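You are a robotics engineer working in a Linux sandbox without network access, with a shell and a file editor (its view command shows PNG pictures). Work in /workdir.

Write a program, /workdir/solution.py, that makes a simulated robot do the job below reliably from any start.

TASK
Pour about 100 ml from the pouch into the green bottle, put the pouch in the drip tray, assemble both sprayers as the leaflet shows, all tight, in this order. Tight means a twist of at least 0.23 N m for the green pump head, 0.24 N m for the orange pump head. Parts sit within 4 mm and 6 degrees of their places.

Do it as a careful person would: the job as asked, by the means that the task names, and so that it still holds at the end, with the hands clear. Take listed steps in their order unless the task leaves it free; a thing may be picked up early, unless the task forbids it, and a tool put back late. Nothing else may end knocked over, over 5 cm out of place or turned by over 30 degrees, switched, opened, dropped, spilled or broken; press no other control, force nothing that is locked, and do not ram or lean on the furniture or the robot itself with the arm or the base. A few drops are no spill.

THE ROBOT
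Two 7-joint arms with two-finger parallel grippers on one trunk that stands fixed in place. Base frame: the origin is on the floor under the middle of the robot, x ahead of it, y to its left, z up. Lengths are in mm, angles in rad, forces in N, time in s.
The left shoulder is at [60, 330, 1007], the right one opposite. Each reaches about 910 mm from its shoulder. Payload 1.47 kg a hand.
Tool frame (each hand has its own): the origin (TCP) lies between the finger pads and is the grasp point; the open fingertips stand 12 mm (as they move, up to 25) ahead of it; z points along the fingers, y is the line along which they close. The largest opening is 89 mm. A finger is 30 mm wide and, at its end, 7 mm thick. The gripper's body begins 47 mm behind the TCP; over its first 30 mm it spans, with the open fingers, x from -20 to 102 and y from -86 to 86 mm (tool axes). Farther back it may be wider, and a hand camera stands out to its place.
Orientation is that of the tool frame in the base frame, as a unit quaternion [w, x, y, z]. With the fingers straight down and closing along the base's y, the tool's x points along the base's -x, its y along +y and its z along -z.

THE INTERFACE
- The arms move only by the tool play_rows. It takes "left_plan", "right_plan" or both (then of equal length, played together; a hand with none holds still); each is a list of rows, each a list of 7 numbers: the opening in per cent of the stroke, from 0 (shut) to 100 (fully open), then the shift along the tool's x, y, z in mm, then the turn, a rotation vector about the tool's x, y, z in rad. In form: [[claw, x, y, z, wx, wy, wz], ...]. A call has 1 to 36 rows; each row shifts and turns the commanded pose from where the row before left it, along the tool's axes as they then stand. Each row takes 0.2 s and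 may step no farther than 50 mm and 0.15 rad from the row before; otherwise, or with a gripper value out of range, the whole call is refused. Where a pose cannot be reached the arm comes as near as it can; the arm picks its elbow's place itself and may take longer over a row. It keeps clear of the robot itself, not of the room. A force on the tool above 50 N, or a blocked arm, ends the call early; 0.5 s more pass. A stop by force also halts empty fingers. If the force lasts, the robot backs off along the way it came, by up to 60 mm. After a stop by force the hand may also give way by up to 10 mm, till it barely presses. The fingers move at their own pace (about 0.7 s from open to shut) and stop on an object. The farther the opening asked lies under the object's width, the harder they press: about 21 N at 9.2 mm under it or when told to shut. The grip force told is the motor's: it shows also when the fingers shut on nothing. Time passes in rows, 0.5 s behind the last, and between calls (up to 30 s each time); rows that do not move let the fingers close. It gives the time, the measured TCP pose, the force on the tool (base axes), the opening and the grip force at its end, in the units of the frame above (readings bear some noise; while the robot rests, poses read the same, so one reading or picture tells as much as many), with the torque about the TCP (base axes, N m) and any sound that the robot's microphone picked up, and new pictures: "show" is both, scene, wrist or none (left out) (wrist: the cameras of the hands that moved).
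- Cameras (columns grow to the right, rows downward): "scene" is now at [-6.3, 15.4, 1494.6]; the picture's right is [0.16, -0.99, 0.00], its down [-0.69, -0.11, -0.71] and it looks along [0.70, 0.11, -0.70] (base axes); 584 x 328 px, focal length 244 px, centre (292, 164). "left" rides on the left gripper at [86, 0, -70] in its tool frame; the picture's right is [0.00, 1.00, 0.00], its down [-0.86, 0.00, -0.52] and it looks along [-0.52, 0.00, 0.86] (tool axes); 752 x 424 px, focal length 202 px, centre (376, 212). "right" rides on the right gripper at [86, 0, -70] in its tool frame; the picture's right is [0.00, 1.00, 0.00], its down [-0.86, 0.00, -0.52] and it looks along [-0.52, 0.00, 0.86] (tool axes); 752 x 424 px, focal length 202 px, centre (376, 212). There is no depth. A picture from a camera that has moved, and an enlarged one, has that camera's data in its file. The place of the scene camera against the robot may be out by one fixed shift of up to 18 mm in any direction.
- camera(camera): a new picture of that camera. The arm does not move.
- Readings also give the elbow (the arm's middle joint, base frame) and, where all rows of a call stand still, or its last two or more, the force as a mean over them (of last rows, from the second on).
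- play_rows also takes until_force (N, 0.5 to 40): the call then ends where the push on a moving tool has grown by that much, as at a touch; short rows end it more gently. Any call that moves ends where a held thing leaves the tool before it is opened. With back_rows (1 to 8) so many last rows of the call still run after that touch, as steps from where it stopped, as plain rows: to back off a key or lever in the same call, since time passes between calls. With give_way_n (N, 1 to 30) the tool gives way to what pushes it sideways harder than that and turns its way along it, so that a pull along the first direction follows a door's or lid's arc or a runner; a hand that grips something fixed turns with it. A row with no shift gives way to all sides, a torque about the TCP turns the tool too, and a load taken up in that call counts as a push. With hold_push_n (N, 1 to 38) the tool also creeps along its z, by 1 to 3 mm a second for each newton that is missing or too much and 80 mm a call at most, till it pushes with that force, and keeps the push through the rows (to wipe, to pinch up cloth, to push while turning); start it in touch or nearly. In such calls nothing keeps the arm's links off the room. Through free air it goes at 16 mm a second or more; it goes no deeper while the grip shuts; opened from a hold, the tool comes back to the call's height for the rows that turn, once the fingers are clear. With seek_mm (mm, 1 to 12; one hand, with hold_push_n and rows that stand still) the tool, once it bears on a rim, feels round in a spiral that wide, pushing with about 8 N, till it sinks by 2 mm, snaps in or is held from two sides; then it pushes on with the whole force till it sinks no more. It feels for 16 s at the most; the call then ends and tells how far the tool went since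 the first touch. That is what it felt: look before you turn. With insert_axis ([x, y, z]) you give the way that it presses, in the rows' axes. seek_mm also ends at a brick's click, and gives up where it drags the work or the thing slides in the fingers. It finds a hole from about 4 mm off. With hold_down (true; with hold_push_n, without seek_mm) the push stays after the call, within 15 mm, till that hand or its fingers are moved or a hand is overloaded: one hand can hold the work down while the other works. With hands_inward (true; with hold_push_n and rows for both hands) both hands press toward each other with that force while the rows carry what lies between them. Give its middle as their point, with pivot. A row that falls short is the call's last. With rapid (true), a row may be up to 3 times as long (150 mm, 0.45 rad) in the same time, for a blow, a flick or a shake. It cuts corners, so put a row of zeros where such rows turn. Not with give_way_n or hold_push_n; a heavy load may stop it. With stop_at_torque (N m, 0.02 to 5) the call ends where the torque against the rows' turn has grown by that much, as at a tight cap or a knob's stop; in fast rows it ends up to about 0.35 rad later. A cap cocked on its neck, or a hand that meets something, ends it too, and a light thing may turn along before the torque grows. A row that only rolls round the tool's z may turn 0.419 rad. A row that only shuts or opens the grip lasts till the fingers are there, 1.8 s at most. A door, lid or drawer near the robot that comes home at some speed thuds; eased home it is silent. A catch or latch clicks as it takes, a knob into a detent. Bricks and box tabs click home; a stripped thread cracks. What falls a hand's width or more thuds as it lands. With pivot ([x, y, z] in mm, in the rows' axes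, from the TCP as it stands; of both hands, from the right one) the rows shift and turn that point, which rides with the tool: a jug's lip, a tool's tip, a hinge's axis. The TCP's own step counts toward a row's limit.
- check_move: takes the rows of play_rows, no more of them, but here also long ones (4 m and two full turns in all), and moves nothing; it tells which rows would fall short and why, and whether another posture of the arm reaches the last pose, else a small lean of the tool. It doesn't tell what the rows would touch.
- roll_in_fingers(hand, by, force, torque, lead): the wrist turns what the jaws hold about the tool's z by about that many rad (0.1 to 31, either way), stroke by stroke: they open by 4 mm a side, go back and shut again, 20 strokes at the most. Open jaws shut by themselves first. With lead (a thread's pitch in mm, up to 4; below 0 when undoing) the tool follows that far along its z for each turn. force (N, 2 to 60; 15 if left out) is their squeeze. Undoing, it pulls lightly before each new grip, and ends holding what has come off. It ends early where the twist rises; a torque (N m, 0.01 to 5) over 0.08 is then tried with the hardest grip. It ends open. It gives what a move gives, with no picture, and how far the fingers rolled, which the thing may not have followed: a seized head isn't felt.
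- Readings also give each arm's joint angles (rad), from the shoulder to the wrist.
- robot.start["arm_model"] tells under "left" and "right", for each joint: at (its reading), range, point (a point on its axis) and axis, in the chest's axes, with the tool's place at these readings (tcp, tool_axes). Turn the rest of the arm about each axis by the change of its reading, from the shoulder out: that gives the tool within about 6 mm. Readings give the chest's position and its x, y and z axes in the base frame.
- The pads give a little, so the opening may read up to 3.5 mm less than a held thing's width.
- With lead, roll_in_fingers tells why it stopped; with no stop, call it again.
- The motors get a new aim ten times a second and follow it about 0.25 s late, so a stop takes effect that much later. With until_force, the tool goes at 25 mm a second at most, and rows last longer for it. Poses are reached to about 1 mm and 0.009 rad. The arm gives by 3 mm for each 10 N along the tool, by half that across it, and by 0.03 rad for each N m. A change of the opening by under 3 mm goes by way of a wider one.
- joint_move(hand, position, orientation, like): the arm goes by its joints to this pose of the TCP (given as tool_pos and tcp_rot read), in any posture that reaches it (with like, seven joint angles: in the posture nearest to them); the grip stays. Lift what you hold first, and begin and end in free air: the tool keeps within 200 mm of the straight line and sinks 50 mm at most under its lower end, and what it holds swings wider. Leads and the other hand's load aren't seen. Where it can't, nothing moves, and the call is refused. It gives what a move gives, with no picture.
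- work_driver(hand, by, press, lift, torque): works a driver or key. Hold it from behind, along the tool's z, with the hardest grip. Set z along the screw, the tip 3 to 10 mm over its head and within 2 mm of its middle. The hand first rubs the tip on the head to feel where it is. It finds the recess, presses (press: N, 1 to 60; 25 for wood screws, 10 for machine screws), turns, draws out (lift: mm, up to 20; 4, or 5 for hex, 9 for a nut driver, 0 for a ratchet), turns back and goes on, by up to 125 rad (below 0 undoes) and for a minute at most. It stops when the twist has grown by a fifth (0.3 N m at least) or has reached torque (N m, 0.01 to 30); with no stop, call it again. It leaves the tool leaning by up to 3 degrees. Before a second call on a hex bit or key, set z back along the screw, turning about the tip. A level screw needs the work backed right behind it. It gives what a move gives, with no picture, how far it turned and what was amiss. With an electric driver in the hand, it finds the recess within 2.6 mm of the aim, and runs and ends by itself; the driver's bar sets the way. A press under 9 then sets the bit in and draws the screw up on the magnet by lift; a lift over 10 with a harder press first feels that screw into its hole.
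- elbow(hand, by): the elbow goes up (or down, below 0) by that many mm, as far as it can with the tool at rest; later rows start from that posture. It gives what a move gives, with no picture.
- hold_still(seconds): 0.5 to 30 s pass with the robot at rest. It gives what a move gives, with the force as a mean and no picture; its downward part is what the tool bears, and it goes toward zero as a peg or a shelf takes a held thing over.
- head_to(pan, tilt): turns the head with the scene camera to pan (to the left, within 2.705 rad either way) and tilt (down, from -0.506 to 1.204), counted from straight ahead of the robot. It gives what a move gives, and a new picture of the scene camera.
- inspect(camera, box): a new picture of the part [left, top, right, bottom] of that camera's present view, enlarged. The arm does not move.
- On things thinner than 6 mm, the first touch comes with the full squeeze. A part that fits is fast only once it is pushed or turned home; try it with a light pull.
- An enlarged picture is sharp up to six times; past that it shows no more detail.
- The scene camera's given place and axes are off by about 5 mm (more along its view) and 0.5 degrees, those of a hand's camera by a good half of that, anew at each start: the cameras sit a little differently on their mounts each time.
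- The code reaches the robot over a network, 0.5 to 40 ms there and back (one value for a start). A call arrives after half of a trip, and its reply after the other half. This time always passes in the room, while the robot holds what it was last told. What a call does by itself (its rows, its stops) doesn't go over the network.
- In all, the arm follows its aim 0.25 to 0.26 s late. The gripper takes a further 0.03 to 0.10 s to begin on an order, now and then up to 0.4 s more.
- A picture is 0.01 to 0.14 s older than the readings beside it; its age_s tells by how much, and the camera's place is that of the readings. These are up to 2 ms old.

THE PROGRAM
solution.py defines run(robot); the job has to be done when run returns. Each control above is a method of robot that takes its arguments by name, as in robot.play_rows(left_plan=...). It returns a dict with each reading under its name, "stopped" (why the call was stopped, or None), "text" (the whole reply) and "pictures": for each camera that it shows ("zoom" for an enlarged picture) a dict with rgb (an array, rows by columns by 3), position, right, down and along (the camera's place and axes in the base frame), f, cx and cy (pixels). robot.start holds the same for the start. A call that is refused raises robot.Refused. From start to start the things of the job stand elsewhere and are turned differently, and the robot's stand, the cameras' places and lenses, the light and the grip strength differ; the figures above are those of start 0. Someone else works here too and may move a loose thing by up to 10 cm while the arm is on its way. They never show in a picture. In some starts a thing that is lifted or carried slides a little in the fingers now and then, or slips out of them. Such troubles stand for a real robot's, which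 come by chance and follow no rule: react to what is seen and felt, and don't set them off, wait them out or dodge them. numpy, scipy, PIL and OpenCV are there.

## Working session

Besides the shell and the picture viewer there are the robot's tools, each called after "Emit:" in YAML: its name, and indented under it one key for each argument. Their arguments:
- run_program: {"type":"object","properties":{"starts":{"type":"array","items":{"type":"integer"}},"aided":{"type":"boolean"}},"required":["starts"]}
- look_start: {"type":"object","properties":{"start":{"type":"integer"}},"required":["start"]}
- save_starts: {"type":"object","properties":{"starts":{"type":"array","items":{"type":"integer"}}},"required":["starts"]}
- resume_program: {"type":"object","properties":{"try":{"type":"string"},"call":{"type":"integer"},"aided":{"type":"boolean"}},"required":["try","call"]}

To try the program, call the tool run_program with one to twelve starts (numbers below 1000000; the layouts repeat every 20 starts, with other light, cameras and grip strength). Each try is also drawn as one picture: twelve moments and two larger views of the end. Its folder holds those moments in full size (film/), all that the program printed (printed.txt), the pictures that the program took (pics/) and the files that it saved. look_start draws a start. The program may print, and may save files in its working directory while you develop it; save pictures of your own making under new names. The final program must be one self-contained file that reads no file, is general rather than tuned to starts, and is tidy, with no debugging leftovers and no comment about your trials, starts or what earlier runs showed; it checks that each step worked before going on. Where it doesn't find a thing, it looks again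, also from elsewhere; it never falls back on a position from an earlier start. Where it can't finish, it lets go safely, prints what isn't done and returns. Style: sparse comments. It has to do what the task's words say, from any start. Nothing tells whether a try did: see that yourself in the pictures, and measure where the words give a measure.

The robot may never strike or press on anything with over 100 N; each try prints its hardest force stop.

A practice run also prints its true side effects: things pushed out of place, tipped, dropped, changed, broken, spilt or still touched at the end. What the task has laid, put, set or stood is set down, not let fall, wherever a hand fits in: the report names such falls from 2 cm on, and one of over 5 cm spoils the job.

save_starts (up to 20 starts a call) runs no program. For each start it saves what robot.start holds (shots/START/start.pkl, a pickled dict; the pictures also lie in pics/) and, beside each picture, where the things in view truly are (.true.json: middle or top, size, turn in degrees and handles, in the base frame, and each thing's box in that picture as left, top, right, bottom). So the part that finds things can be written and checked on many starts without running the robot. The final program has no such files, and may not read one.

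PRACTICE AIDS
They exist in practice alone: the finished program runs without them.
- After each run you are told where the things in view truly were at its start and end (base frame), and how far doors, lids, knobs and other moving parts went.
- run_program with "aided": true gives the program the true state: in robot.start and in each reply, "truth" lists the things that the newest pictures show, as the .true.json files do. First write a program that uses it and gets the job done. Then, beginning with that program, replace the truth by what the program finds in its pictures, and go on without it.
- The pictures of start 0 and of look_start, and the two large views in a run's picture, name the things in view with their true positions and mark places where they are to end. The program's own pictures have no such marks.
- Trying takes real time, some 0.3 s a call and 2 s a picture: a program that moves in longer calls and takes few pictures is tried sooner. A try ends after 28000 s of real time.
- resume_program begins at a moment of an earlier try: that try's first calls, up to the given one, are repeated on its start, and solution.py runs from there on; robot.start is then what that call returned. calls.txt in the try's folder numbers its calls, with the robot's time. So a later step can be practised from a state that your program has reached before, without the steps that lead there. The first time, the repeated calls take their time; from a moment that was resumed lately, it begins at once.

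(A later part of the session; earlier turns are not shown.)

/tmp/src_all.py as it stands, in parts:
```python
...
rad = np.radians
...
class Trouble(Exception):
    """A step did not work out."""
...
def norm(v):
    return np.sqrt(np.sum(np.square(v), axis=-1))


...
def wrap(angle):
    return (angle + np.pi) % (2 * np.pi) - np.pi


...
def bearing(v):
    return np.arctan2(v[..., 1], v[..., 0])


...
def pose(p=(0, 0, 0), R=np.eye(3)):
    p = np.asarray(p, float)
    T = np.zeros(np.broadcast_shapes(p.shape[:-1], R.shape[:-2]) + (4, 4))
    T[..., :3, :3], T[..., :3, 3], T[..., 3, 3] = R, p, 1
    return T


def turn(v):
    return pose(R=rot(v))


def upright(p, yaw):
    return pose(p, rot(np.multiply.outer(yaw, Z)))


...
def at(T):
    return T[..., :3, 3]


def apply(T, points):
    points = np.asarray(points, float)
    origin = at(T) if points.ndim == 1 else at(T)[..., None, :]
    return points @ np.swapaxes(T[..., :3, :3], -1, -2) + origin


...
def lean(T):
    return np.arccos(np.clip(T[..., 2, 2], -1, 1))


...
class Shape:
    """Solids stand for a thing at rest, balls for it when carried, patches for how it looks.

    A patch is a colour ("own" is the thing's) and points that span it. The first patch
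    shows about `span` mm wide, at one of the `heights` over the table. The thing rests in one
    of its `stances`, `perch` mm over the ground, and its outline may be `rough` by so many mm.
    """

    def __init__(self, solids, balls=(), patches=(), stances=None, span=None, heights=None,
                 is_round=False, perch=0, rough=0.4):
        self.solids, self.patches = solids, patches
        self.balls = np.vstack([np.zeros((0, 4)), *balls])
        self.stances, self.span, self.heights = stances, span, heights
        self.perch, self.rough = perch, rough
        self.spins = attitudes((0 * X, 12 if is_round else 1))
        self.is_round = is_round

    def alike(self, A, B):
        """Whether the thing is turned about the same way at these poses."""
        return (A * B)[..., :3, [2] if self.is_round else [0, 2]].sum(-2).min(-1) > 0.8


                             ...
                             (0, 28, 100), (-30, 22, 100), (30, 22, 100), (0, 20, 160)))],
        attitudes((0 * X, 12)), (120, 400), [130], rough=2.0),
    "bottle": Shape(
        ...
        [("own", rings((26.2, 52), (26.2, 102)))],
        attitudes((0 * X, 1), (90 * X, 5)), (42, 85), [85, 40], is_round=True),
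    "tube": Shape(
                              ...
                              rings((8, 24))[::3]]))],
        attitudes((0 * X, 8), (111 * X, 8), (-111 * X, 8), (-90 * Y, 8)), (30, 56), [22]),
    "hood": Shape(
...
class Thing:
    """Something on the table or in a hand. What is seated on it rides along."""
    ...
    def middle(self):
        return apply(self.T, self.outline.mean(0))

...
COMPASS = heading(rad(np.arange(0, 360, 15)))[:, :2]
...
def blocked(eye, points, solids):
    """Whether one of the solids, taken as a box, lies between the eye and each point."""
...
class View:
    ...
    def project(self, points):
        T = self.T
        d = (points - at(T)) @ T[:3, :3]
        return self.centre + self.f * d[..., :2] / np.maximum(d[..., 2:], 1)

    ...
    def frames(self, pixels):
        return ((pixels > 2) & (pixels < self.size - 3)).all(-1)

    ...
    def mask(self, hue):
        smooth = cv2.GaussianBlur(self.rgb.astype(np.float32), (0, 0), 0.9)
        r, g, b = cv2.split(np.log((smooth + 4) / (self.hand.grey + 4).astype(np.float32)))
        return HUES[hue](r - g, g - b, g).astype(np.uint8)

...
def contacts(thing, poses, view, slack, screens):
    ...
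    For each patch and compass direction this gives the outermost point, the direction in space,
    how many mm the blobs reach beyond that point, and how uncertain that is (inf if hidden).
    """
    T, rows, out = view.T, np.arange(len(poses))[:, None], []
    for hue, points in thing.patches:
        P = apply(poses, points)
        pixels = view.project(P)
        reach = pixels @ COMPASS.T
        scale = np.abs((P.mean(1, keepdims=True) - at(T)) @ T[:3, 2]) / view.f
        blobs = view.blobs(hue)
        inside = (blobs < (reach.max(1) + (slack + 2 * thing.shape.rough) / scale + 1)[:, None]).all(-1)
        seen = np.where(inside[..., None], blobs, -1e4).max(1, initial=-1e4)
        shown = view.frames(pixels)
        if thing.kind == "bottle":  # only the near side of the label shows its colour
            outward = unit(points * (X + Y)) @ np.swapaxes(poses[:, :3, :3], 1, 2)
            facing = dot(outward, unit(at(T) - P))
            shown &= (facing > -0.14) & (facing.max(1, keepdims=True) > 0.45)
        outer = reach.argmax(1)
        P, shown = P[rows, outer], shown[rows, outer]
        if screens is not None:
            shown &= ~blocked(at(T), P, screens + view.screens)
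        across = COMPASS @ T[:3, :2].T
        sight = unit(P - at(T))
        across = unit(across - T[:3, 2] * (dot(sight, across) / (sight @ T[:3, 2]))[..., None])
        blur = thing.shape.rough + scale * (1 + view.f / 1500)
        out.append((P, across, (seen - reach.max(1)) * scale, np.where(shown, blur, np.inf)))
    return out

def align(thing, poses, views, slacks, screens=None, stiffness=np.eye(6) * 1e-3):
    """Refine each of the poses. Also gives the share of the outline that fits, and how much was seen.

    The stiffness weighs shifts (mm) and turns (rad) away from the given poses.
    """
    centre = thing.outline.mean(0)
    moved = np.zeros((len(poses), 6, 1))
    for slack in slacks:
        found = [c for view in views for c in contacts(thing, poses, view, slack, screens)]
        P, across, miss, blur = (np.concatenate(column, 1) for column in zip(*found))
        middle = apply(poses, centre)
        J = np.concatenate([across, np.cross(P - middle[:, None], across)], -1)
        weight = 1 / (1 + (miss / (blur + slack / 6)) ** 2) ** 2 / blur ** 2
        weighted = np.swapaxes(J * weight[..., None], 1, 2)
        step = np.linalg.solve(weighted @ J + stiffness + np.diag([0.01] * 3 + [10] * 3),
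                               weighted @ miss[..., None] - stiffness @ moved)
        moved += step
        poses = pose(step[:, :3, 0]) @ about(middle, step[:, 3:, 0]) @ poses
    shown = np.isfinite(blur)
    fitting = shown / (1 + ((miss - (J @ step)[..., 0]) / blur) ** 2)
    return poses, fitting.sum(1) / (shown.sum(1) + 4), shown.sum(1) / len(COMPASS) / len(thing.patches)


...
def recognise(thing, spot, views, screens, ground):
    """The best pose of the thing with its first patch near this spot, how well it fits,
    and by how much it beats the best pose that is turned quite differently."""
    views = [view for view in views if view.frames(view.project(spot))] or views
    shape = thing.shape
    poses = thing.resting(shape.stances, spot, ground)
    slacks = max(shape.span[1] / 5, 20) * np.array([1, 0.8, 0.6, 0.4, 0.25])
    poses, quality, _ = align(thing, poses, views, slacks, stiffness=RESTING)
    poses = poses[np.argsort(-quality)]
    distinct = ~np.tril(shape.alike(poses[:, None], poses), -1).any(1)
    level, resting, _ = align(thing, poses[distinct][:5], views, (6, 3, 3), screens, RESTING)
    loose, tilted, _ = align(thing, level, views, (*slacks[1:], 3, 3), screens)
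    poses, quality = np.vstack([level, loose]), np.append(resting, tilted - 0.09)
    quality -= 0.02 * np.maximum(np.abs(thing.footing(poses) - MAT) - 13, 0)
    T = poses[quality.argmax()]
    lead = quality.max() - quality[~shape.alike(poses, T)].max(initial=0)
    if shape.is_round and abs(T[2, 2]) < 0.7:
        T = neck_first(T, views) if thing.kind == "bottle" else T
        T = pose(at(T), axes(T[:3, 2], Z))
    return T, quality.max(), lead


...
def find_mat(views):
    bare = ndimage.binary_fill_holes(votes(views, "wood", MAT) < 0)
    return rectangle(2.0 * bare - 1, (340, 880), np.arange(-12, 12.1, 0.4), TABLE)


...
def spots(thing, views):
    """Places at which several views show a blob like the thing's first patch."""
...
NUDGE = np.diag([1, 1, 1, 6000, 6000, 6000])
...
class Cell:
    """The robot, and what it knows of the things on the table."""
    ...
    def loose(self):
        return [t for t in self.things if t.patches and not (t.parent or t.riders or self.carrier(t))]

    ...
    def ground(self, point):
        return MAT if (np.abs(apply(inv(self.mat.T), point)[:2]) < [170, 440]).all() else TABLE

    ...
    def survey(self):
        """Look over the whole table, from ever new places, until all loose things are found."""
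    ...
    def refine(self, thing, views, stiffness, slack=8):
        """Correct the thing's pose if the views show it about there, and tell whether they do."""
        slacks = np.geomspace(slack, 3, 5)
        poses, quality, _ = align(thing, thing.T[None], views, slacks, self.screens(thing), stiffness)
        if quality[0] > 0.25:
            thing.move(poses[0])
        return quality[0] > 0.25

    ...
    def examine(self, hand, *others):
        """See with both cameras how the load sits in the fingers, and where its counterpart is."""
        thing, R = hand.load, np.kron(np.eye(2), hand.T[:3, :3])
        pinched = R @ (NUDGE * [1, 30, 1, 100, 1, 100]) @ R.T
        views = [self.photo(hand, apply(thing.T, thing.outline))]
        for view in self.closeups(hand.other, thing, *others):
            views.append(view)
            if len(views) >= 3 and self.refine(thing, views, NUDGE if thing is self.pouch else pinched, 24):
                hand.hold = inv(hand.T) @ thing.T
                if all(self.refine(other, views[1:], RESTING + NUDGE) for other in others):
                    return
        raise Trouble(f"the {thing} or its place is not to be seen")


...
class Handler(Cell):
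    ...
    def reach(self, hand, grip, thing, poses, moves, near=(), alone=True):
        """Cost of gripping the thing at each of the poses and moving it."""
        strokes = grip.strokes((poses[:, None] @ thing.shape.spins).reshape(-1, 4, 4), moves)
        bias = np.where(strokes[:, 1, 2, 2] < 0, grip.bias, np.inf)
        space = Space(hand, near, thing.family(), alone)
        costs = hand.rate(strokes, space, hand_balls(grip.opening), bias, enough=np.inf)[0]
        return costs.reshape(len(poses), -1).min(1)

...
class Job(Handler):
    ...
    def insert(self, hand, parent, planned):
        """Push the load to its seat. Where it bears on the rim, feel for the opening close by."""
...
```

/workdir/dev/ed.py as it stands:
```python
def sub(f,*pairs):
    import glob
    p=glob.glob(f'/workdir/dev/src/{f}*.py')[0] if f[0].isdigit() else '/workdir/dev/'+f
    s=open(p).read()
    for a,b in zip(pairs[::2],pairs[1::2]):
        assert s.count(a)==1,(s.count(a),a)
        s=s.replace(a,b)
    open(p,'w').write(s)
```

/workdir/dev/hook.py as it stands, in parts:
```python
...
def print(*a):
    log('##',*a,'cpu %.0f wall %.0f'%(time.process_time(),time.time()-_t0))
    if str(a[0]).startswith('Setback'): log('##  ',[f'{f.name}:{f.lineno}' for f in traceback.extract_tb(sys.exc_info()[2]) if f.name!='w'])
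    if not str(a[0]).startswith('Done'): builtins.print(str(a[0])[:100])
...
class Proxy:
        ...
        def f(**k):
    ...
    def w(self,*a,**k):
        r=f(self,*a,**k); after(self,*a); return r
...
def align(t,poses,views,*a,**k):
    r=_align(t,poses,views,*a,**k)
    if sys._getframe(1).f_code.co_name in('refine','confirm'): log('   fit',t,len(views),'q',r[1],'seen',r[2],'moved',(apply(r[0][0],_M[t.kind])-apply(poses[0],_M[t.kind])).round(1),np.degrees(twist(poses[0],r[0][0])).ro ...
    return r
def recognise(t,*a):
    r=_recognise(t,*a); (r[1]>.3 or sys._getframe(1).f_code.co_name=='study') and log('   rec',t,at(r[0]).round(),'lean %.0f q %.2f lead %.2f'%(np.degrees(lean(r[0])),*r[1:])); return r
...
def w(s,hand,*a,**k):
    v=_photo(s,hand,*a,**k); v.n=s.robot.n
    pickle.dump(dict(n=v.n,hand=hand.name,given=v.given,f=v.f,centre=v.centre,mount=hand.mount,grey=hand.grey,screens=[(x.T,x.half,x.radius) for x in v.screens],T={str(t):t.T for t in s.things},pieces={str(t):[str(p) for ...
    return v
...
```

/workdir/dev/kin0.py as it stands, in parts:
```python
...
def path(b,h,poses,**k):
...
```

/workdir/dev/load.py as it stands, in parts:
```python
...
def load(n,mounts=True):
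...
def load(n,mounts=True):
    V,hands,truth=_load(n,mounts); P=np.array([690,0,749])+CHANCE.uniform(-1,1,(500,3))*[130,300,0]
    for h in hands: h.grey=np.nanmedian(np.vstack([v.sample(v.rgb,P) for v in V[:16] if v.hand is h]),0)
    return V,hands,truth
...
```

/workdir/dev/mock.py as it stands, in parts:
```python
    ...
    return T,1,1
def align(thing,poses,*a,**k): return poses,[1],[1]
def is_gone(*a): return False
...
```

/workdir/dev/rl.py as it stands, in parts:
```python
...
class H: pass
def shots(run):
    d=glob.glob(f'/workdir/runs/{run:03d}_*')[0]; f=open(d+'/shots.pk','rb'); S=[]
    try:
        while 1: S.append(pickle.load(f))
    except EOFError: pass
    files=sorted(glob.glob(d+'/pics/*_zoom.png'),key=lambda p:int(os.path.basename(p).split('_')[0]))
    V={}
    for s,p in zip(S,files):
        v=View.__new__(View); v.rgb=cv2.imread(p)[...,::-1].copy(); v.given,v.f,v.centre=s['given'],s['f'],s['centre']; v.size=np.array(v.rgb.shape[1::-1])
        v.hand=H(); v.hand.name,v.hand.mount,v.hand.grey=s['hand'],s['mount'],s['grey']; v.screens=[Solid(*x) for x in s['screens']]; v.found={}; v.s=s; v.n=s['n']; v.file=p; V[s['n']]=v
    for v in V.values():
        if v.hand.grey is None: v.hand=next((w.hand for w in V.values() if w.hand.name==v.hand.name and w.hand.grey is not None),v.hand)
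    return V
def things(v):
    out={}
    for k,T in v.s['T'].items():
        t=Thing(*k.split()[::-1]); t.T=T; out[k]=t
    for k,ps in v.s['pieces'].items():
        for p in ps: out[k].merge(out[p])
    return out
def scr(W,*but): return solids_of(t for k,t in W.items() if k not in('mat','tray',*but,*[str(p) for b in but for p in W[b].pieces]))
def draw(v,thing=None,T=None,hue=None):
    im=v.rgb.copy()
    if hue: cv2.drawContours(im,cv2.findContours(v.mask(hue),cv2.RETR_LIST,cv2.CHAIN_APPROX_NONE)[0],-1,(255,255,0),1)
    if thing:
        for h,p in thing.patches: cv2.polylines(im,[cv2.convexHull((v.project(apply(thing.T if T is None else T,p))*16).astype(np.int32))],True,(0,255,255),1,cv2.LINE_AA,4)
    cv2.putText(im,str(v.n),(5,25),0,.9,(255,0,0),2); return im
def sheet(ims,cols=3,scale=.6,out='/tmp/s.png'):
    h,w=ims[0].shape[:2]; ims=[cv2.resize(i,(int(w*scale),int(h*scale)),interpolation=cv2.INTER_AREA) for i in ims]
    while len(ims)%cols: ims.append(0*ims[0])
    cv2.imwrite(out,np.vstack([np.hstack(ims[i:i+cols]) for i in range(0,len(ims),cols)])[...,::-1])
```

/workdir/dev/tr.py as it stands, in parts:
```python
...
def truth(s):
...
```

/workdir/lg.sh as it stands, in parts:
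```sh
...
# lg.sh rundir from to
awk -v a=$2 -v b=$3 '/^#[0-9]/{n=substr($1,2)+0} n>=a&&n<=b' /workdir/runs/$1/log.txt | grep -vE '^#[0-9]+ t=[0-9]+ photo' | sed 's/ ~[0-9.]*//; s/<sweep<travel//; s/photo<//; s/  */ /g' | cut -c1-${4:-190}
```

View /workdir/runs/046_start7/film.png

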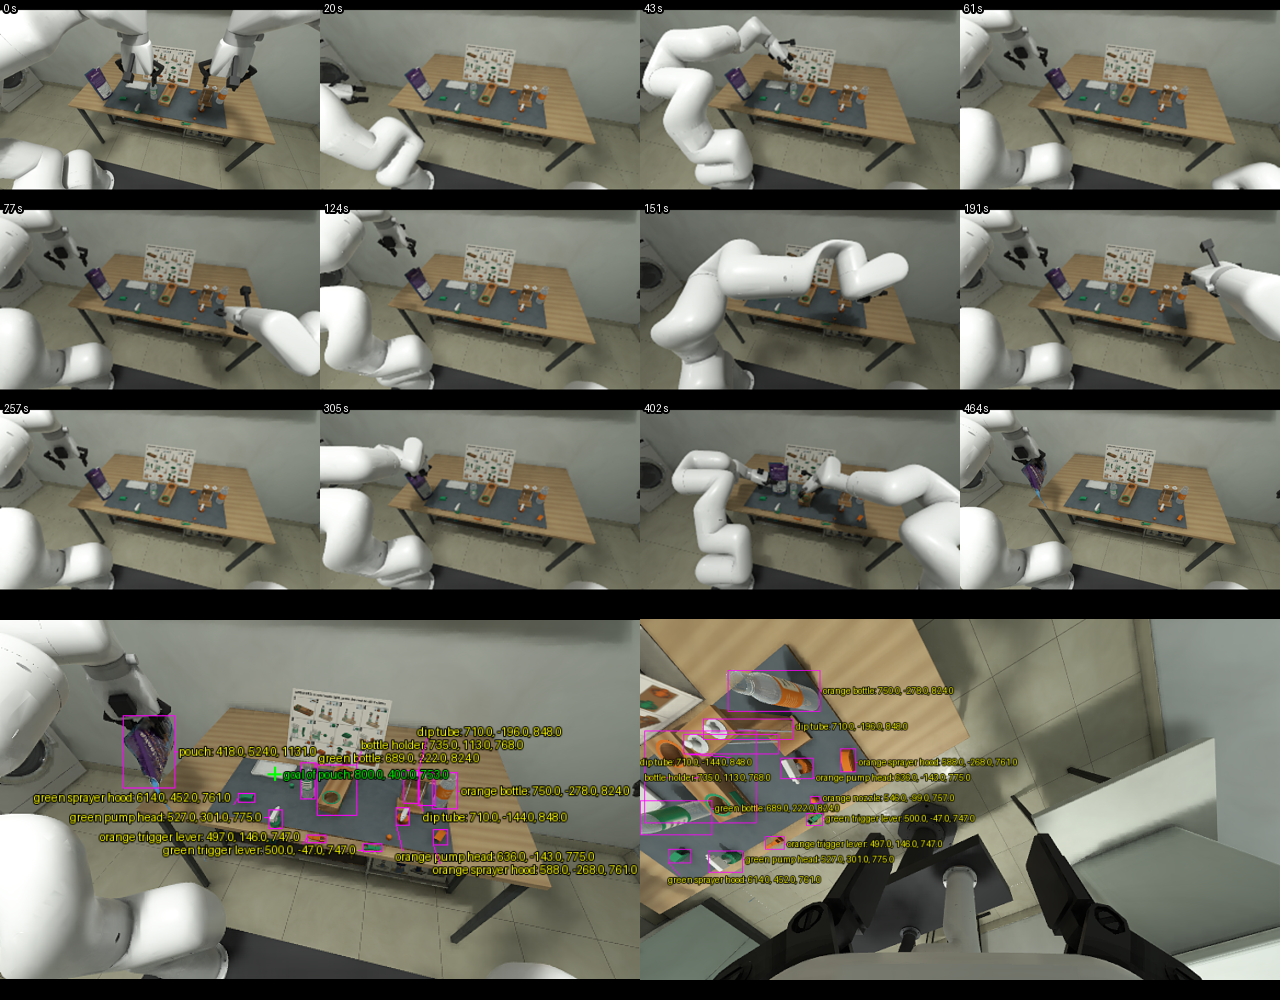

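```bash
cd /workdir/dev; sed -i "s|def shots(run):|def shots(run,start=''):|; s|{run:03d}_\*')\[0\]|{run:03d}_start{start if start!=\"\" else \"*\"}')[0]|" rl.py; grep -E 'pic .*(study|examine|confirm)' ../runs/046_start7/log.txt | awk '{printf "%s %s %s; ",$1,substr($3,1,1),substr($4,7)}'; cat > /tmp/a.py <<'E'
import sys; sys.path.insert(0,'/workdir/dev')
from rl import *
V=shots(46,7); ks=sorted(V)
ims=[draw(V[n],things(V[n])['pouch'],hue='purple') for n in ks[-22:-19]+ks[-13:-10]]
V=shots(46,0); t=Thing('pouch'); t.T=upright([585,500,745],rad(25))@turn(-.19*X)
ims+=[draw(V[n],t,hue='purple') for n in sorted(V)[:3]]
sheet(ims,3,.65)
E
python3 /tmp/a.py
```

```text
#143 r closeups<study; #148 r closeups<study; #153 r closeups<study; #160 l confirm<seize; #162 l confirm<seize; #179 l closeups<study; #183 l closeups<study; #187 l closeups<study; #191 l closeups<study; #196 l closeups<study; #200 l closeups<study; #205 l confirm<seize; #207 l confirm<seize; #216 l examine<pour; #220 r closeups<examine; #223 r closeups<examine; #226 r closeups<examine; #230 r closeups<examine; #234 r closeups<examine; #237 r closeups<examine; #243 l examine<set_down; #247 r closeups<examine; #250 r closeups<examine; #253 r closeups<examine; #256 r closeups<examine; #260 r closeups<examine; #264 r closeups<examine; 
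```

View /tmp/s.png

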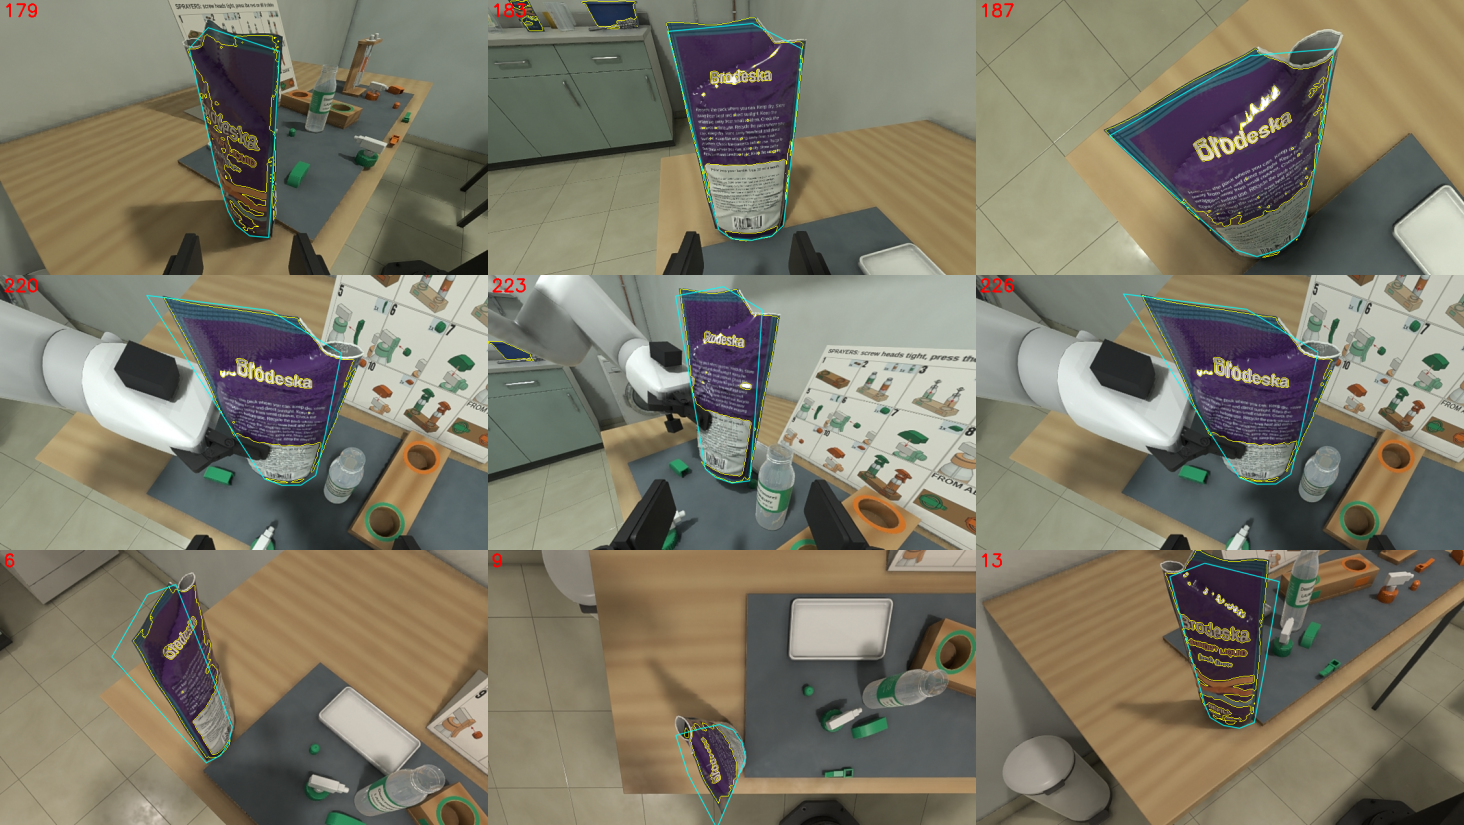

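```bash
cd /workdir/dev; python3 - <<'E'
from ed import sub
sub('35','''        scale = np.abs((P.mean(1, keepdims=True) - at(T)) @ T[:3, 2]) / view.f
''','''        outer = reach.argmax(1)
        scale = np.abs((P[rows, outer] - at(T)) @ T[:3, 2]) / view.f
''','''        outer = reach.argmax(1)
        P, shown''','''        P, shown''','''(blur + slack / 6)''','''(blur + 0.4 * slack - 0.7)''',
'''(*slacks[1:], 3, 3), screens)''','''(*slacks, *np.geomspace(slacks[-1], 3, 3), 3), screens)''')
sub('hook.py',"pickle.dump(dict(n=v.n,","pickle.dump(dict(n=v.n,truth=s.robot.truth,who=[f.name for f in traceback.extract_stack()[-4:-1]],")
E
cat > /tmp/a.py <<'E'
import sys; sys.path.insert(0,'/workdir/dev')
from rl import *
V=shots(46,7); ks=sorted(V)
def sh(T): return apply(T,[0,0,125.4]).round(1),np.degrees([bearing(T[:3,0]),lean(T)]).round(1)
W=things(V[179]); t=W['pouch']; vs=[V[n] for n in(179,183,187,191,196,200)]
for k in(3,4,5,6):
    T,q,l=recognise(t,t.middle(),vs[:k],scr(W,'pouch'),740); print(*sh(T),q,l)
W=things(V[220]); t=W['pouch']; vs=[V[n] for n in(216,220,223,226,230,234,237)]
for k in(3,4,7):
  for sl,st in((24,1),(24,.03),(40,.03)):
    T,q,_=align(t,t.T[None],vs[:k],np.geomspace(sl,3,8),scr(W,'pouch'),NUDGE*st); print(k,sl,st,*sh(T[0]),q)
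for s in(0,7):
    V=shots(46,s); vs=[V[n] for n in sorted(V)[:20]]; t=Thing('pouch')
    for sp in itertools.islice(spots(t,vs),3):
        T,q,l=recognise(t,sp,vs,[],740); print(s,sp,*sh(T),q,l)
E
python3 /tmp/a.py
```

```text
[627.9 611.3 870.3] [-14.3  10.9] 0.5245478014921221 0.14452139662573293
[628.2 610.6 870.6] [-14.5  10.8] 0.5823065921432076 0.4274560782417975
[628.  610.6 870.7] [-14.5  10.8] 0.6154126127300816 0.42976113318511894
[628.2 610.7 870.8] [-14.2  10.9] 0.5935621521104787 0.4043717262818778
3 24 1 [664.2 318.9 941.2] [-74.9   0.4] [0.19]
3 24 0.03 [665.5 314.3 940.4] [-71.4   4.4] [0.79]
3 40 0.03 [665.5 314.3 940.4] [-71.4   4.4] [0.79]
4 24 1 [665.2 316.1 940.9] [-74.1   2.9] [0.62]
4 24 0.03 [665.6 314.5 940.2] [-71.5   4.6] [0.82]
4 40 0.03 [665.6 314.5 940.2] [-71.5   4.6] [0.82]
7 24 1 [665.3 315.4 940.5] [-73.7   3.7] [0.62]
7 24 0.03 [666.4 314.1 940.1] [-70.2   4.7] [0.74]
7 40 0.03 [666.4 314.2 940.1] [-70.2   4.7] [0.74]
0 [577.43 550.69 870.  ] [588.2 518.2 868.2] [26.6  8.4] 0.36349422570949363 0.25973576586129776
0 [576.07 478.07 870.  ] [588.2 518.5 868.2] [26.9  8.2] 0.4017306043468236 0.2647849929861371
7 [636.05 651.48 870.  ] [630.7 613.1 863.7] [-13.2  12. ] 0.4081112499756917 0.17444453472562374
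```

```bash
cd /workdir/dev; cat tr.py | head -20; cat > t_s2.py <<'E'
from rl import *
from tr import truth
NAMES={'bottle':'bottle','head':'pump head','trigger':'trigger lever','nozzle':'nozzle','hood':'sprayer hood'}
MID={'bottle':[0,0,75],'head':[1,0,26],'trigger':[0,0,7],'nozzle':[0,0,8.4],'hood':[0,0,12.2],'holder':[0,0,19],'pouch':[0,0,125.4]}
_r=recognise
def recognise(t,*a):
    r=_r(t,*a); Q.setdefault(t,[]).append((r[1],r[0])); return r
for a in sys.argv[1:]:
    run,n=map(int,a.split(':')); V=shots(run,n); Q={}; t0=time.process_time()
    class R: start=pickle.load(open(f'/workdir/shots/{n%20}/start.pkl','rb'))
    c=Cell(R); c.park=lambda:0; vs=[V[k] for k in sorted(V)]; k=next(i for i in range(1,21) if i==20 or vs[i].hand.name=='left' and vs[i-1].hand.name=='right'); k=min(k,next((i for i in range(20) if abs(vs[i].f-vs[0].f)>60),20)); it=iter([vs[:k]])
    def tour(scatter):
        try: return next(it)
        except StopIteration: raise Trouble('2nd tour')
    c.tour=tour; c.first_sight=lambda v:setattr(c.mat,'T',find_mat(v)[0])
    try: c.survey(); o=''
    except Trouble as e: o=str(e)
    d=truth(n%20)
    for t in c.loose():
        tr=d.get({'holder':'bottle holder','pouch':'pouch','tube':'x'}.get(t.kind) or t.colour+' '+NAMES[t.kind])
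        if not tr: continue
        good=max([q for q,T in Q.get(t,[]) if norm(apply(T,MID[t.kind])-tr['centre'])<12],default=0); bad=max([q for q,T in Q.get(t,[]) if norm(apply(T,MID[t.kind])-tr['centre'])>=12],default=0)
        e=99 if t.T is None else norm(apply(t.T,MID[t.kind])-tr['centre']); dy=0 if t.T is None or t.shape.is_round else np.degrees(wrap(bearing(t.T[:3,0])-rad(tr['yaw']))); dl=0 if t.T is None else np.degrees(lean(t.T))-tr.get('tilt',0)
        if good<.5 or bad>good-.1 or e>3 or abs(dy)>5 or abs(dl)>5: o+=f' | {t} q{good:.2f}/{bad:.2f} e{e:.0f} y{dy:.0f} l{dl:.0f}'
    print(a,k,f'{time.process_time()-t0:.0f}s',o)
E
export OMP_NUM_THREADS=1; (python3 t_s2.py 46:0 46:3 46:7 & python3 t_s2.py 46:10 46:11 46:18; wait)
```

```text
import json,glob,pickle,numpy as np
def truth(s):
    d={}
    for f in sorted(glob.glob(f'/workdir/shots/{s}/**/*.true.json',recursive=True)):
        j=json.load(open(f)); j=j if isinstance(j,list) else j.get('things',j)
        for t in j:
            k=t['name']
            if k=='dip tube': k+=str(t['centre'][1])
            d[k]=t
    return d
if __name__=='__main__':
  for s in range(20):
    d=truth(s); o=[]
    for k in ('pouch','spray drip','green bottle','orange bottle','bottle holder'):
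        t=d.get(k)
        o.append('%-19s'%('-' if not t else '%d,%d y%d%s'%(*t.get('centre',t.get('top'))[:2],t['yaw'],' t%d'%t['tilt'] if t.get('tilt') else '')))
    print('%2d'%s,*o)
  print(truth(0)['spray drip'],truth(1)['pouch'],truth(5)['pouch']['size'],truth(12)['pouch']['size'])
46:0 20 12s 2nd tour | pouch q0.00/0.00 e99 y0 l0 | holder q0.00/0.00 e1 y0 l0 | green bottle q0.00/0.00 e1 y0 l0 | orange bottle q0.00/0.00 e2 y0 l0 | green head q0.00/0.00 e1 y0 l0 | orange head q0.00/0.00 e1 y-0 l0 | green hood q0.00/0.00 e2 y-0 l0 | orange hood q0.00/0.00 e1 y0 l0 | green trigger q0.00/0.00 e1 y-0 l0 | orange trigger q0.00/0.00 e2 y-1 l0 | green nozzle q0.00/0.00 e2 y0 l90 | orange nozzle q0.00/0.00 e1 y0 l0
46:3 20 14s  | pouch q0.00/0.00 e2 y0 l0 | holder q0.00/0.00 e1 y0 l0 | green bottle q0.00/0.00 e1 y0 l0 | orange bottle q0.00/0.00 e1 y0 l0 | green head q0.00/0.00 e0 y1 l0 | orange head q0.00/0.00 e1 y-1 l0 | green hood q0.00/0.00 e1 y-1 l2 | orange hood q0.00/0.00 e1 y1 l0 | green trigger q0.00/0.00 e0 y-1 l0 | orange trigger q0.00/0.00 e1 y1 l27 | green nozzle q0.00/0.00 e2 y0 l90 | orange nozzle q0.00/0.00 e1 y0 l0
46:7 20 13s 2nd tour | pouch q0.00/0.00 e99 y0 l0 | holder q0.00/0.00 e1 y0 l0 | green bottle q0.00/0.00 e1 y0 l0 | orange bottle q0.00/0.00 e1 y0 l0 | green head q0.00/0.00 e1 y-1 l0 | orange head q0.00/0.00 e1 y0 l0 | green hood q0.00/0.00 e1 y-0 l0 | orange hood q0.00/0.00 e1 y0 l0 | green trigger q0.00/0.00 e1 y1 l0 | orange trigger q0.00/0.00 e1 y0 l0 | green nozzle q0.00/0.00 e1 y0 l180 | orange nozzle q0.00/0.00 e1 y0 l0
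46:10 20 13s  | pouch q0.00/0.00 e1 y2 l0 | holder q0.00/0.00 e0 y0 l0 | green bottle q0.00/0.00 e1 y0 l0 | orange bottle q0.00/0.00 e1 y0 l0 | green head q0.00/0.00 e1 y0 l0 | orange head q0.00/0.00 e0 y1 l0 | green hood q0.00/0.00 e2 y-1 l0 | orange hood q0.00/0.00 e1 y3 l0 | green trigger q0.00/0.00 e1 y0 l0 | orange trigger q0.00/0.00 e1 y0 l0 | orange nozzle q0.00/0.00 e1 y0 l0
46:11 20 16s  | pouch q0.00/0.00 e1 y1 l0 | holder q0.00/0.00 e0 y-0 l0 | green bottle q0.00/0.00 e0 y0 l0 | orange bottle q0.00/0.00 e1 y0 l0 | green head q0.00/0.00 e1 y-1 l0 | orange head q0.00/0.00 e0 y-2 l0 | green hood q0.00/0.00 e1 y0 l0 | orange hood q0.00/0.00 e5 y-177 l143 | green trigger q0.00/0.00 e1 y0 l0 | orange trigger q0.00/0.00 e3 y5 l90 | green nozzle q0.00/0.00 e1 y0 l180
46:18 20 13s  | pouch q0.00/0.00 e1 y1 l0 | holder q0.00/0.00 e0 y0 l0 | green bottle q0.00/0.00 e1 y0 l0 | orange bottle q0.00/0.00 e0 y0 l0 | green head q0.00/0.00 e0 y-0 l0 | orange head q0.00/0.00 e0 y-0 l0 | green hood q0.00/0.00 e1 y-0 l0 | orange hood q0.00/0.00 e1 y0 l0 | green trigger q0.00/0.00 e1 y0 l8 | orange trigger q0.00/0.00 e0 y-1 l0 | green nozzle q0.00/0.00 e1 y0 l-0 | orange nozzle q0.00/0.00 e1 y0 l0
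```

```bash
cd /workdir/dev; sed -i 's/^for a in sys.argv\[1:\]:/import rl; rl.recognise=recognise\nfor a in sys.argv[1:]:/' t_s2.py; cat > /tmp/a.py <<'E'
import sys; sys.path.insert(0,'/workdir/dev')
from rl import *
def sh(T): return apply(T,[0,0,125.4]).round(1),np.degrees([bearing(T[:3,0]),lean(T)]).round(1)
V=shots(46,0); vs=[V[n] for n in sorted(V)[:20]]; t=Thing('pouch')
T,q,l=recognise(t,np.array([576,478,870.]),vs,[],740)
vs=[v for v in vs if v.frames(v.project(np.array([576,478,870.])))]
for i in range(3):
    T,q,s=align(t,T[None],vs,np.geomspace(30,3,8),[]); T=T[0]; print(*sh(T),q,s)
print([(v.n,*np.round(align(t,T[None],[v],[3],[],NUDGE*100)[1:],2).ravel().tolist()) for v in vs])
sheet([draw(v,t,T,'purple') for v in vs],4,.5)
E
python3 /tmp/a.py
```

```text
[588.3 518.4 868.4] [26.8  8.3] [0.49] [6.75]
[588.3 518.4 868.4] [26.8  8.3] [0.49] [6.75]
[588.3 518.4 868.4] [26.8  8.3] [0.49] [6.75]
[(6, 0.64, 1.0), (9, 0.17, 1.0), (13, 0.58, 1.0), (17, 0.12, 1.0), (20, 0.16, 0.75), (24, 0.55, 0.62), (27, 0.6, 0.46), (30, 0.48, 0.42), (72, 0.59, 0.46)]
```

View /tmp/s.png

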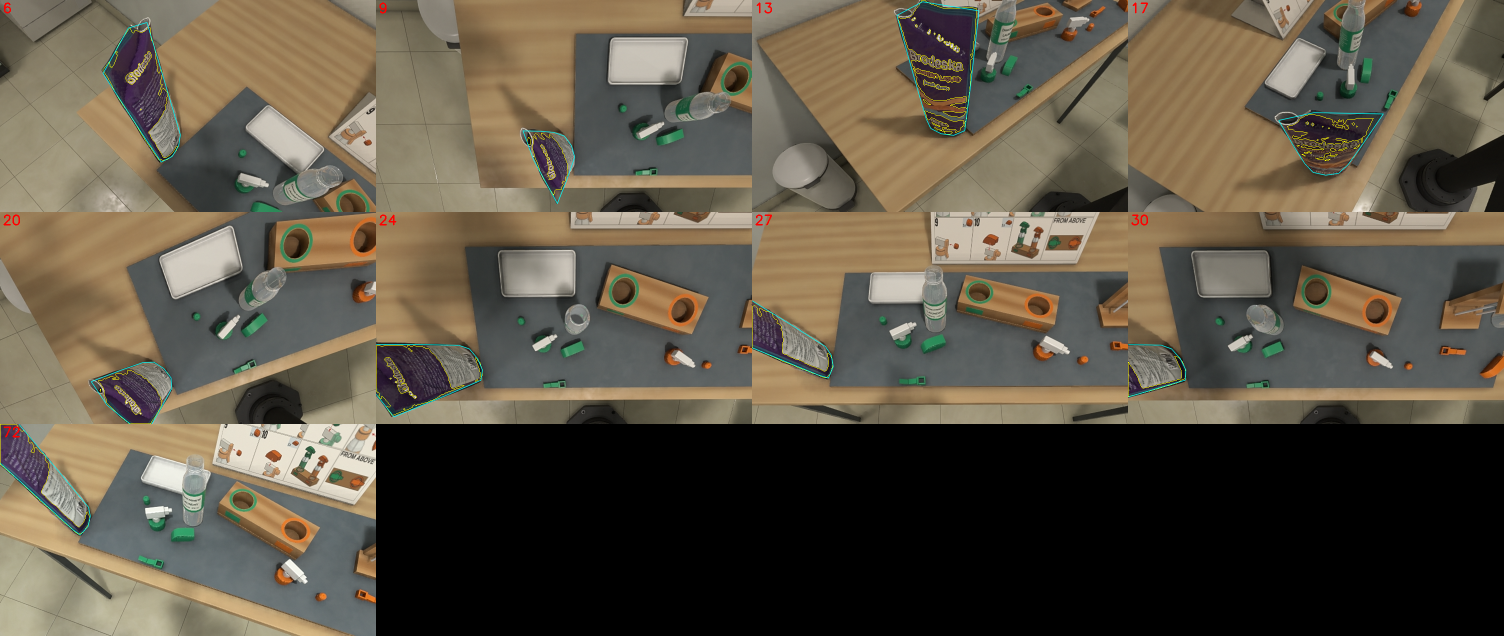

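```bash
cd /workdir/dev; python3 - <<'E'
from ed import sub
sub('20','''    of its `stances`, `perch` mm over the ground, and its outline may be `rough` by so many mm.
''','''    of its `stances`, `perch` mm over the ground. Its outline may be `rough` by so many mm,
    and a share of it is `vivid` enough to be seen.
''','perch=0, rough=0.4):','perch=0, rough=0.4, vivid=1.0):','self.perch, self.rough = perch, rough','self.perch, self.rough, self.vivid = perch, rough, vivid','rough=2.0)','rough=2.0, vivid=0.72)','(30, 56), [22])','(30, 56), [22], vivid=0.85)','[85, 40], is_round=True)','[85, 40], is_round=True, vivid=0.9)')
sub('35','''    return poses, fitting.sum(1) / (shown.sum(1) + 4), shown.sum(1) / len(COMPASS) / len(thing.patches)''','''    return poses, fitting.sum(1) / (thing.shape.vivid * shown.sum(1) + 4)''',
'poses, quality, _ = align','poses, quality = align','level, resting, _ =','level, resting =','loose, tilted, _ =','loose, tilted =')
sub('60','poses, quality, _ = align','poses, quality = align','np.geomspace(slack, 3, 5)','np.geomspace(slack, 3, 8)','NUDGE if thing is self.pouch else pinched','NUDGE / 20 if thing is self.pouch else pinched')
sub('hook.py',"'seen',r[2],","")
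sub('mock.py',"return poses,[1],[1]","return poses,[1]")
E
cat > /tmp/a.py <<'E'
import sys; sys.path.insert(0,'/workdir/dev')
from rl import *
def crop(v,t,r=18,S=180):
    m=v.project(t.middle()); k=S/2/(r*v.f/((t.middle()-at(v.T))@v.T[:3,2])); M=np.array([[k,0,S/2-k*m[0]],[0,k,S/2-k*m[1]]])
    im=cv2.warpAffine(v.rgb,M,(S,S),flags=cv2.INTER_CUBIC); im=np.clip(im*1.5,0,255).astype(np.uint8)
    ms=cv2.warpAffine(v.mask(t.colour),M,(S,S),flags=cv2.INTER_NEAREST); cv2.drawContours(im,cv2.findContours(ms,1,1)[0],-1,(255,255,0),1)
    cv2.polylines(im,[cv2.convexHull((((v.project(apply(t.T,t.outline))-m)*k+S/2)*16).astype(np.int32))],True,(0,255,255),1,cv2.LINE_AA,4); return im
ims=[]
for s,name,r in((11,'green nozzle',18),(7,'green nozzle',18),(18,'orange nozzle',18),(11,'orange trigger',40),(11,'orange hood',42)):
    V=shots(46,s); ks=sorted(V); W=things(V[ks[41 if s==7 else 21]]); t=W[name]
    if t.kind=='nozzle': t.T=pose([*t.middle()[:2],749 if s!=18 else 740])
    vs=[v for v in V.values() if v.frames(v.project(t.middle())) and not blocked(at(v.T),t.middle()[None],scr(W,name)+v.screens).any() and (t.kind=='nozzle' or v.n<200)]
    vs.sort(key=lambda v:-v.f/norm(at(v.T)-t.middle())); u=[]
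    for v in vs:
        if all(norm(at(v.T)-at(w.T))>60 for w in u): u.append(v)
    ims+=[crop(v,t,r) for v in (u*2)[:8]]
sheet(ims,8,1)
E
python3 /tmp/a.py; sed -n '/^def crop/,/return im/p' /tmp/a.py >> rl.py
```

```text
(no output)
```

View /tmp/s.png

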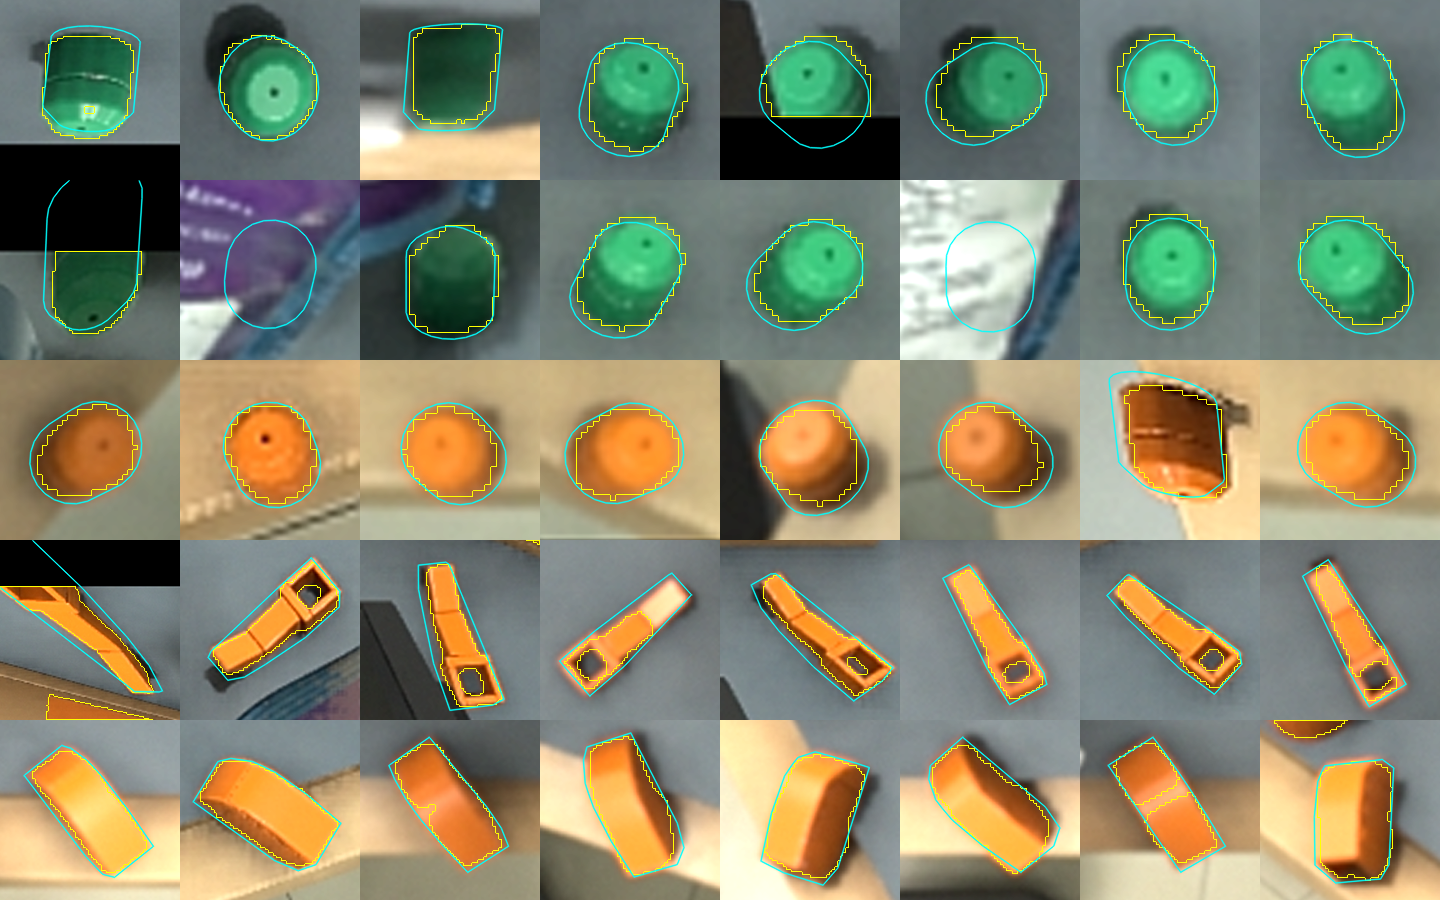

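```bash
cd /workdir; f(){ grep -m$3 -B$2 '## Setback' runs/$1/log.txt | tail -$(($2+1)) | grep -vE '^#[0-9]+ t=[0-9]+ photo| pic |fit ' | sed 's/ ~[0-9.]*//; s/<sweep<travel//; s/photo<//; s/  */ /g' | cut -c1-${4:-220}; echo; }; f 046_start3 14 1; f 046_start10 18 2; f 046_start11 4 1 400;  f 046_start11 8 2; f 046_start18 8 2;  f 046_start18 4 3
```

```text
#123 t=186 jump R [602.9 199.1 866.7] F[0.3 -0.4 -0.4] Tz0.02 w88.7 
== confirm green bottle err [-0.2 -0.3 -0. 0. 0. ] tilt 0 age 0
#126 t=188 settle<clasp<seize L [574.4 357.5 950.6] F[0.5 -0.7 0.3] Tz-0.01 w53.7 
#127 t=190 feel<clasp<seize L [574.1 358.3 905.7] F[-0.2 -0.2 1.0] Tz0.01 w53.7 
#128 t=192 jaws<clasp<seize L [574.0 358.3 905.7] F[-0.08 0.07 -0.22] Tz0.01 w34.0 
#129 t=193 withdraw<pick<take L [574.4 358.0 949.9] F[-0.7 -0.6 -0.2] Tz0.03 w34.0 
## Setback: the left arm has no room or reach. cpu 26 wall 226

 rec orange hood [ 775. -363. 749.] lean 0 q 0.65 lead 0.13
== study orange hood err [ 0.5 -0.2 0.2 0.8 0. ] tilt 0 age 0
#160 t=244 jump L [433.8 534.5 1158.9] F[0.1 0.6 0.2] Tz0.02 w89.0 
#161 t=245 jaws<seize<pick R [679.0 -476.6 836.1] F[0.45 0.12 -0.16] Tz-0.01 w54.8 
#162 t=249 jump R [762.4 -418.5 817.4] F[-0.1 0.7 0.5] Tz0.0 w54.8 
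== confirm orange hood err [ 0.4 -0.1 0.2 0.5 0. ] tilt 0 age 0
#167 t=252 settle<clasp<seize R [762.4 -418.5 817.8] F[0.6 0.0 0.9] Tz-0.02 w54.8 
#168 t=255 feel<clasp<seize R [770.0 -395.9 780.8] F[-0.1 -0.7 2.1] Tz0.01 w55.1 
#169 t=256 jaws<clasp<seize R [769.7 -395.9 781.1] F[-0.99 -0.7 3.11] Tz0.0 w23.9 
#170 t=257 withdraw<pick<take R [768.4 -395.6 824.0] F[-0.1 -1.1 -0.8] Tz0.0 w23.9 
#171 t=260 jump R [566.7 -599.1 1385.7] F[-0.8 -0.7 2.1] Tz0.05 w0.0 heard: thud | stopped (right hand): the held thing left the tool; the commanded pose is now the measured one
## Setback: the orange hood slipped out of the fingers. cpu 40 wall 306

#343 t=478 jump L [353.4 428.2 852.2] F[0.4 -1.1 0.3] Tz0.01 w86.2 
#344 t=483 sweep<travel<begin L [229.3 366.9 875.4] F[0.4 0.5 0.1] Tz0.03 w86.2 left hand out of reach, approached as far as the arm can: row 22 (row 22: the arm would meet the robot's body; short by 29.0 mm and 0.105 rad)
## Setback: the left arm fell short: out of reach. cpu 37 wall 1082

== confirm holder err [ -62.3 114.8 -0. -122.9 0. ] tilt 0 age 0
#518 t=729 settle<clasp<seize R [757.7 0.4 833.9] F[-0.1 0.0 -0.5] Tz0.02 w39.6 
#519 t=731 feel<clasp<seize R [758.3 -0.4 806.9] F[0.2 -0.5 -0.7] Tz0.02 w39.6 stopped in row 8 (right hand): the force on the tool changed by as much as was asked; the commanded pose now lies on the row's line, as far a
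## Setback: the fingers met something on their way to the holder. cpu 50 wall 1381

== confirm holder err [ 13.4 148.3 0. 170.1 0. ] tilt 0 age 0
#403 t=656 settle<clasp<seize L [682.8 70.7 835.1] F[-0.2 0.2 0.0] Tz-0.01 w40.0 
#404 t=658 feel<clasp<seize L [683.7 70.6 815.1] F[0.7 -0.1 -0.2] Tz-0.01 w40.0 stopped in row 7 (left hand): the force on the tool changed by as much as was asked; the commanded pose now lies on the row's line, as far a
## Setback: the fingers met something on their way to the holder. cpu 34 wall 1259

#496 t=792 settle<clasp<seize L [666.5 78.9 833.4] F[0.1 1.0 0.0] Tz0.01 w40.0 
#497 t=793 settle<clasp<seize L [666.6 80.8 835.1] F[0.3 0.5 -1.8] Tz0.01 w40.0 
#498 t=794 settle<clasp<seize L [666.5 79.5 835.2] F[-0.5 0.3 0.2] Tz0.0 w40.0 
#499 t=795 feel<clasp<seize L [667.5 80.2 815.1] F[0.6 0.5 -0.1] Tz-0.04 w40.0 stopped in row 6 (left hand): the force on the tool changed by as much as was asked; the commanded pose now lies on the row's line, as far al
## Setback: the fingers met something on their way to the holder. cpu 45 wall 1428
```

```bash
cd /workdir; grep -E 'holder' runs/046_start18/log.txt | grep -v '^#' | sed 's/  */ /g' | cut -c1-150 | head -14; cat > /tmp/a.py <<'E'
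import sys; sys.path.insert(0,'/workdir/dev')
from rl import *
V=shots(46,18); ks=[k for k in sorted(V) if k<403][-6:]
ims=[draw(V[n],things(V[n])['holder'],hue='green') for n in ks]
V=shots(46,10); ks=sorted(V)[-3:]
ims+=[draw(V[n],things(V[n])['orange hood'],hue='orange') for n in ks]
sheet(ims,3,.65)
E
python3 /tmp/a.py
```

```text
 rec holder [690. 30. 749.] lean 0 q 0.77 lead 0.25
== survey holder err [ 0.1 -0.2 0. 0. 0. ] tilt 0 age 0
 rec holder [704. 178. 749.] lean 0 q 0.89 lead 0.08
== study holder err [ 14.3 148.1 0. 169.5 0. ] tilt 0 age 0
 fit holder 1 q [0.5] seen [0.73] moved [-0.3 0. 0. ] [-0. 0. -0.2]
 fit holder 4 q [0.75] seen [2.23] moved [-0.9 0.1 0. ] [-0. -0. 0.5]
== confirm holder err [ 13.4 148.3 0. 170.1 0. ] tilt 0 age 0
 rec holder [690. 30. 749.] lean 0 q 0.79 lead 0.27
== survey holder err [ 0.1 -0.1 0. 0. 0. ] tilt 0 age 0
 rec holder [740. 161. 749.] lean 0 q 0.87 lead 0.07
== study holder err [ 49.6 131.1 0. 139.1 0. ] tilt 0 age 0
 fit holder 1 q [0.62] seen [0.58] moved [-0.2 0.1 0. ] [-0. 0. -0.2]
 fit holder 4 q [0.8] seen [2.1] moved [-0.5 0.4 0. ] [-0. 0. 0.4]
== confirm holder err [ 49. 131.5 0. 139.5 0. ] tilt 0 age 0
```

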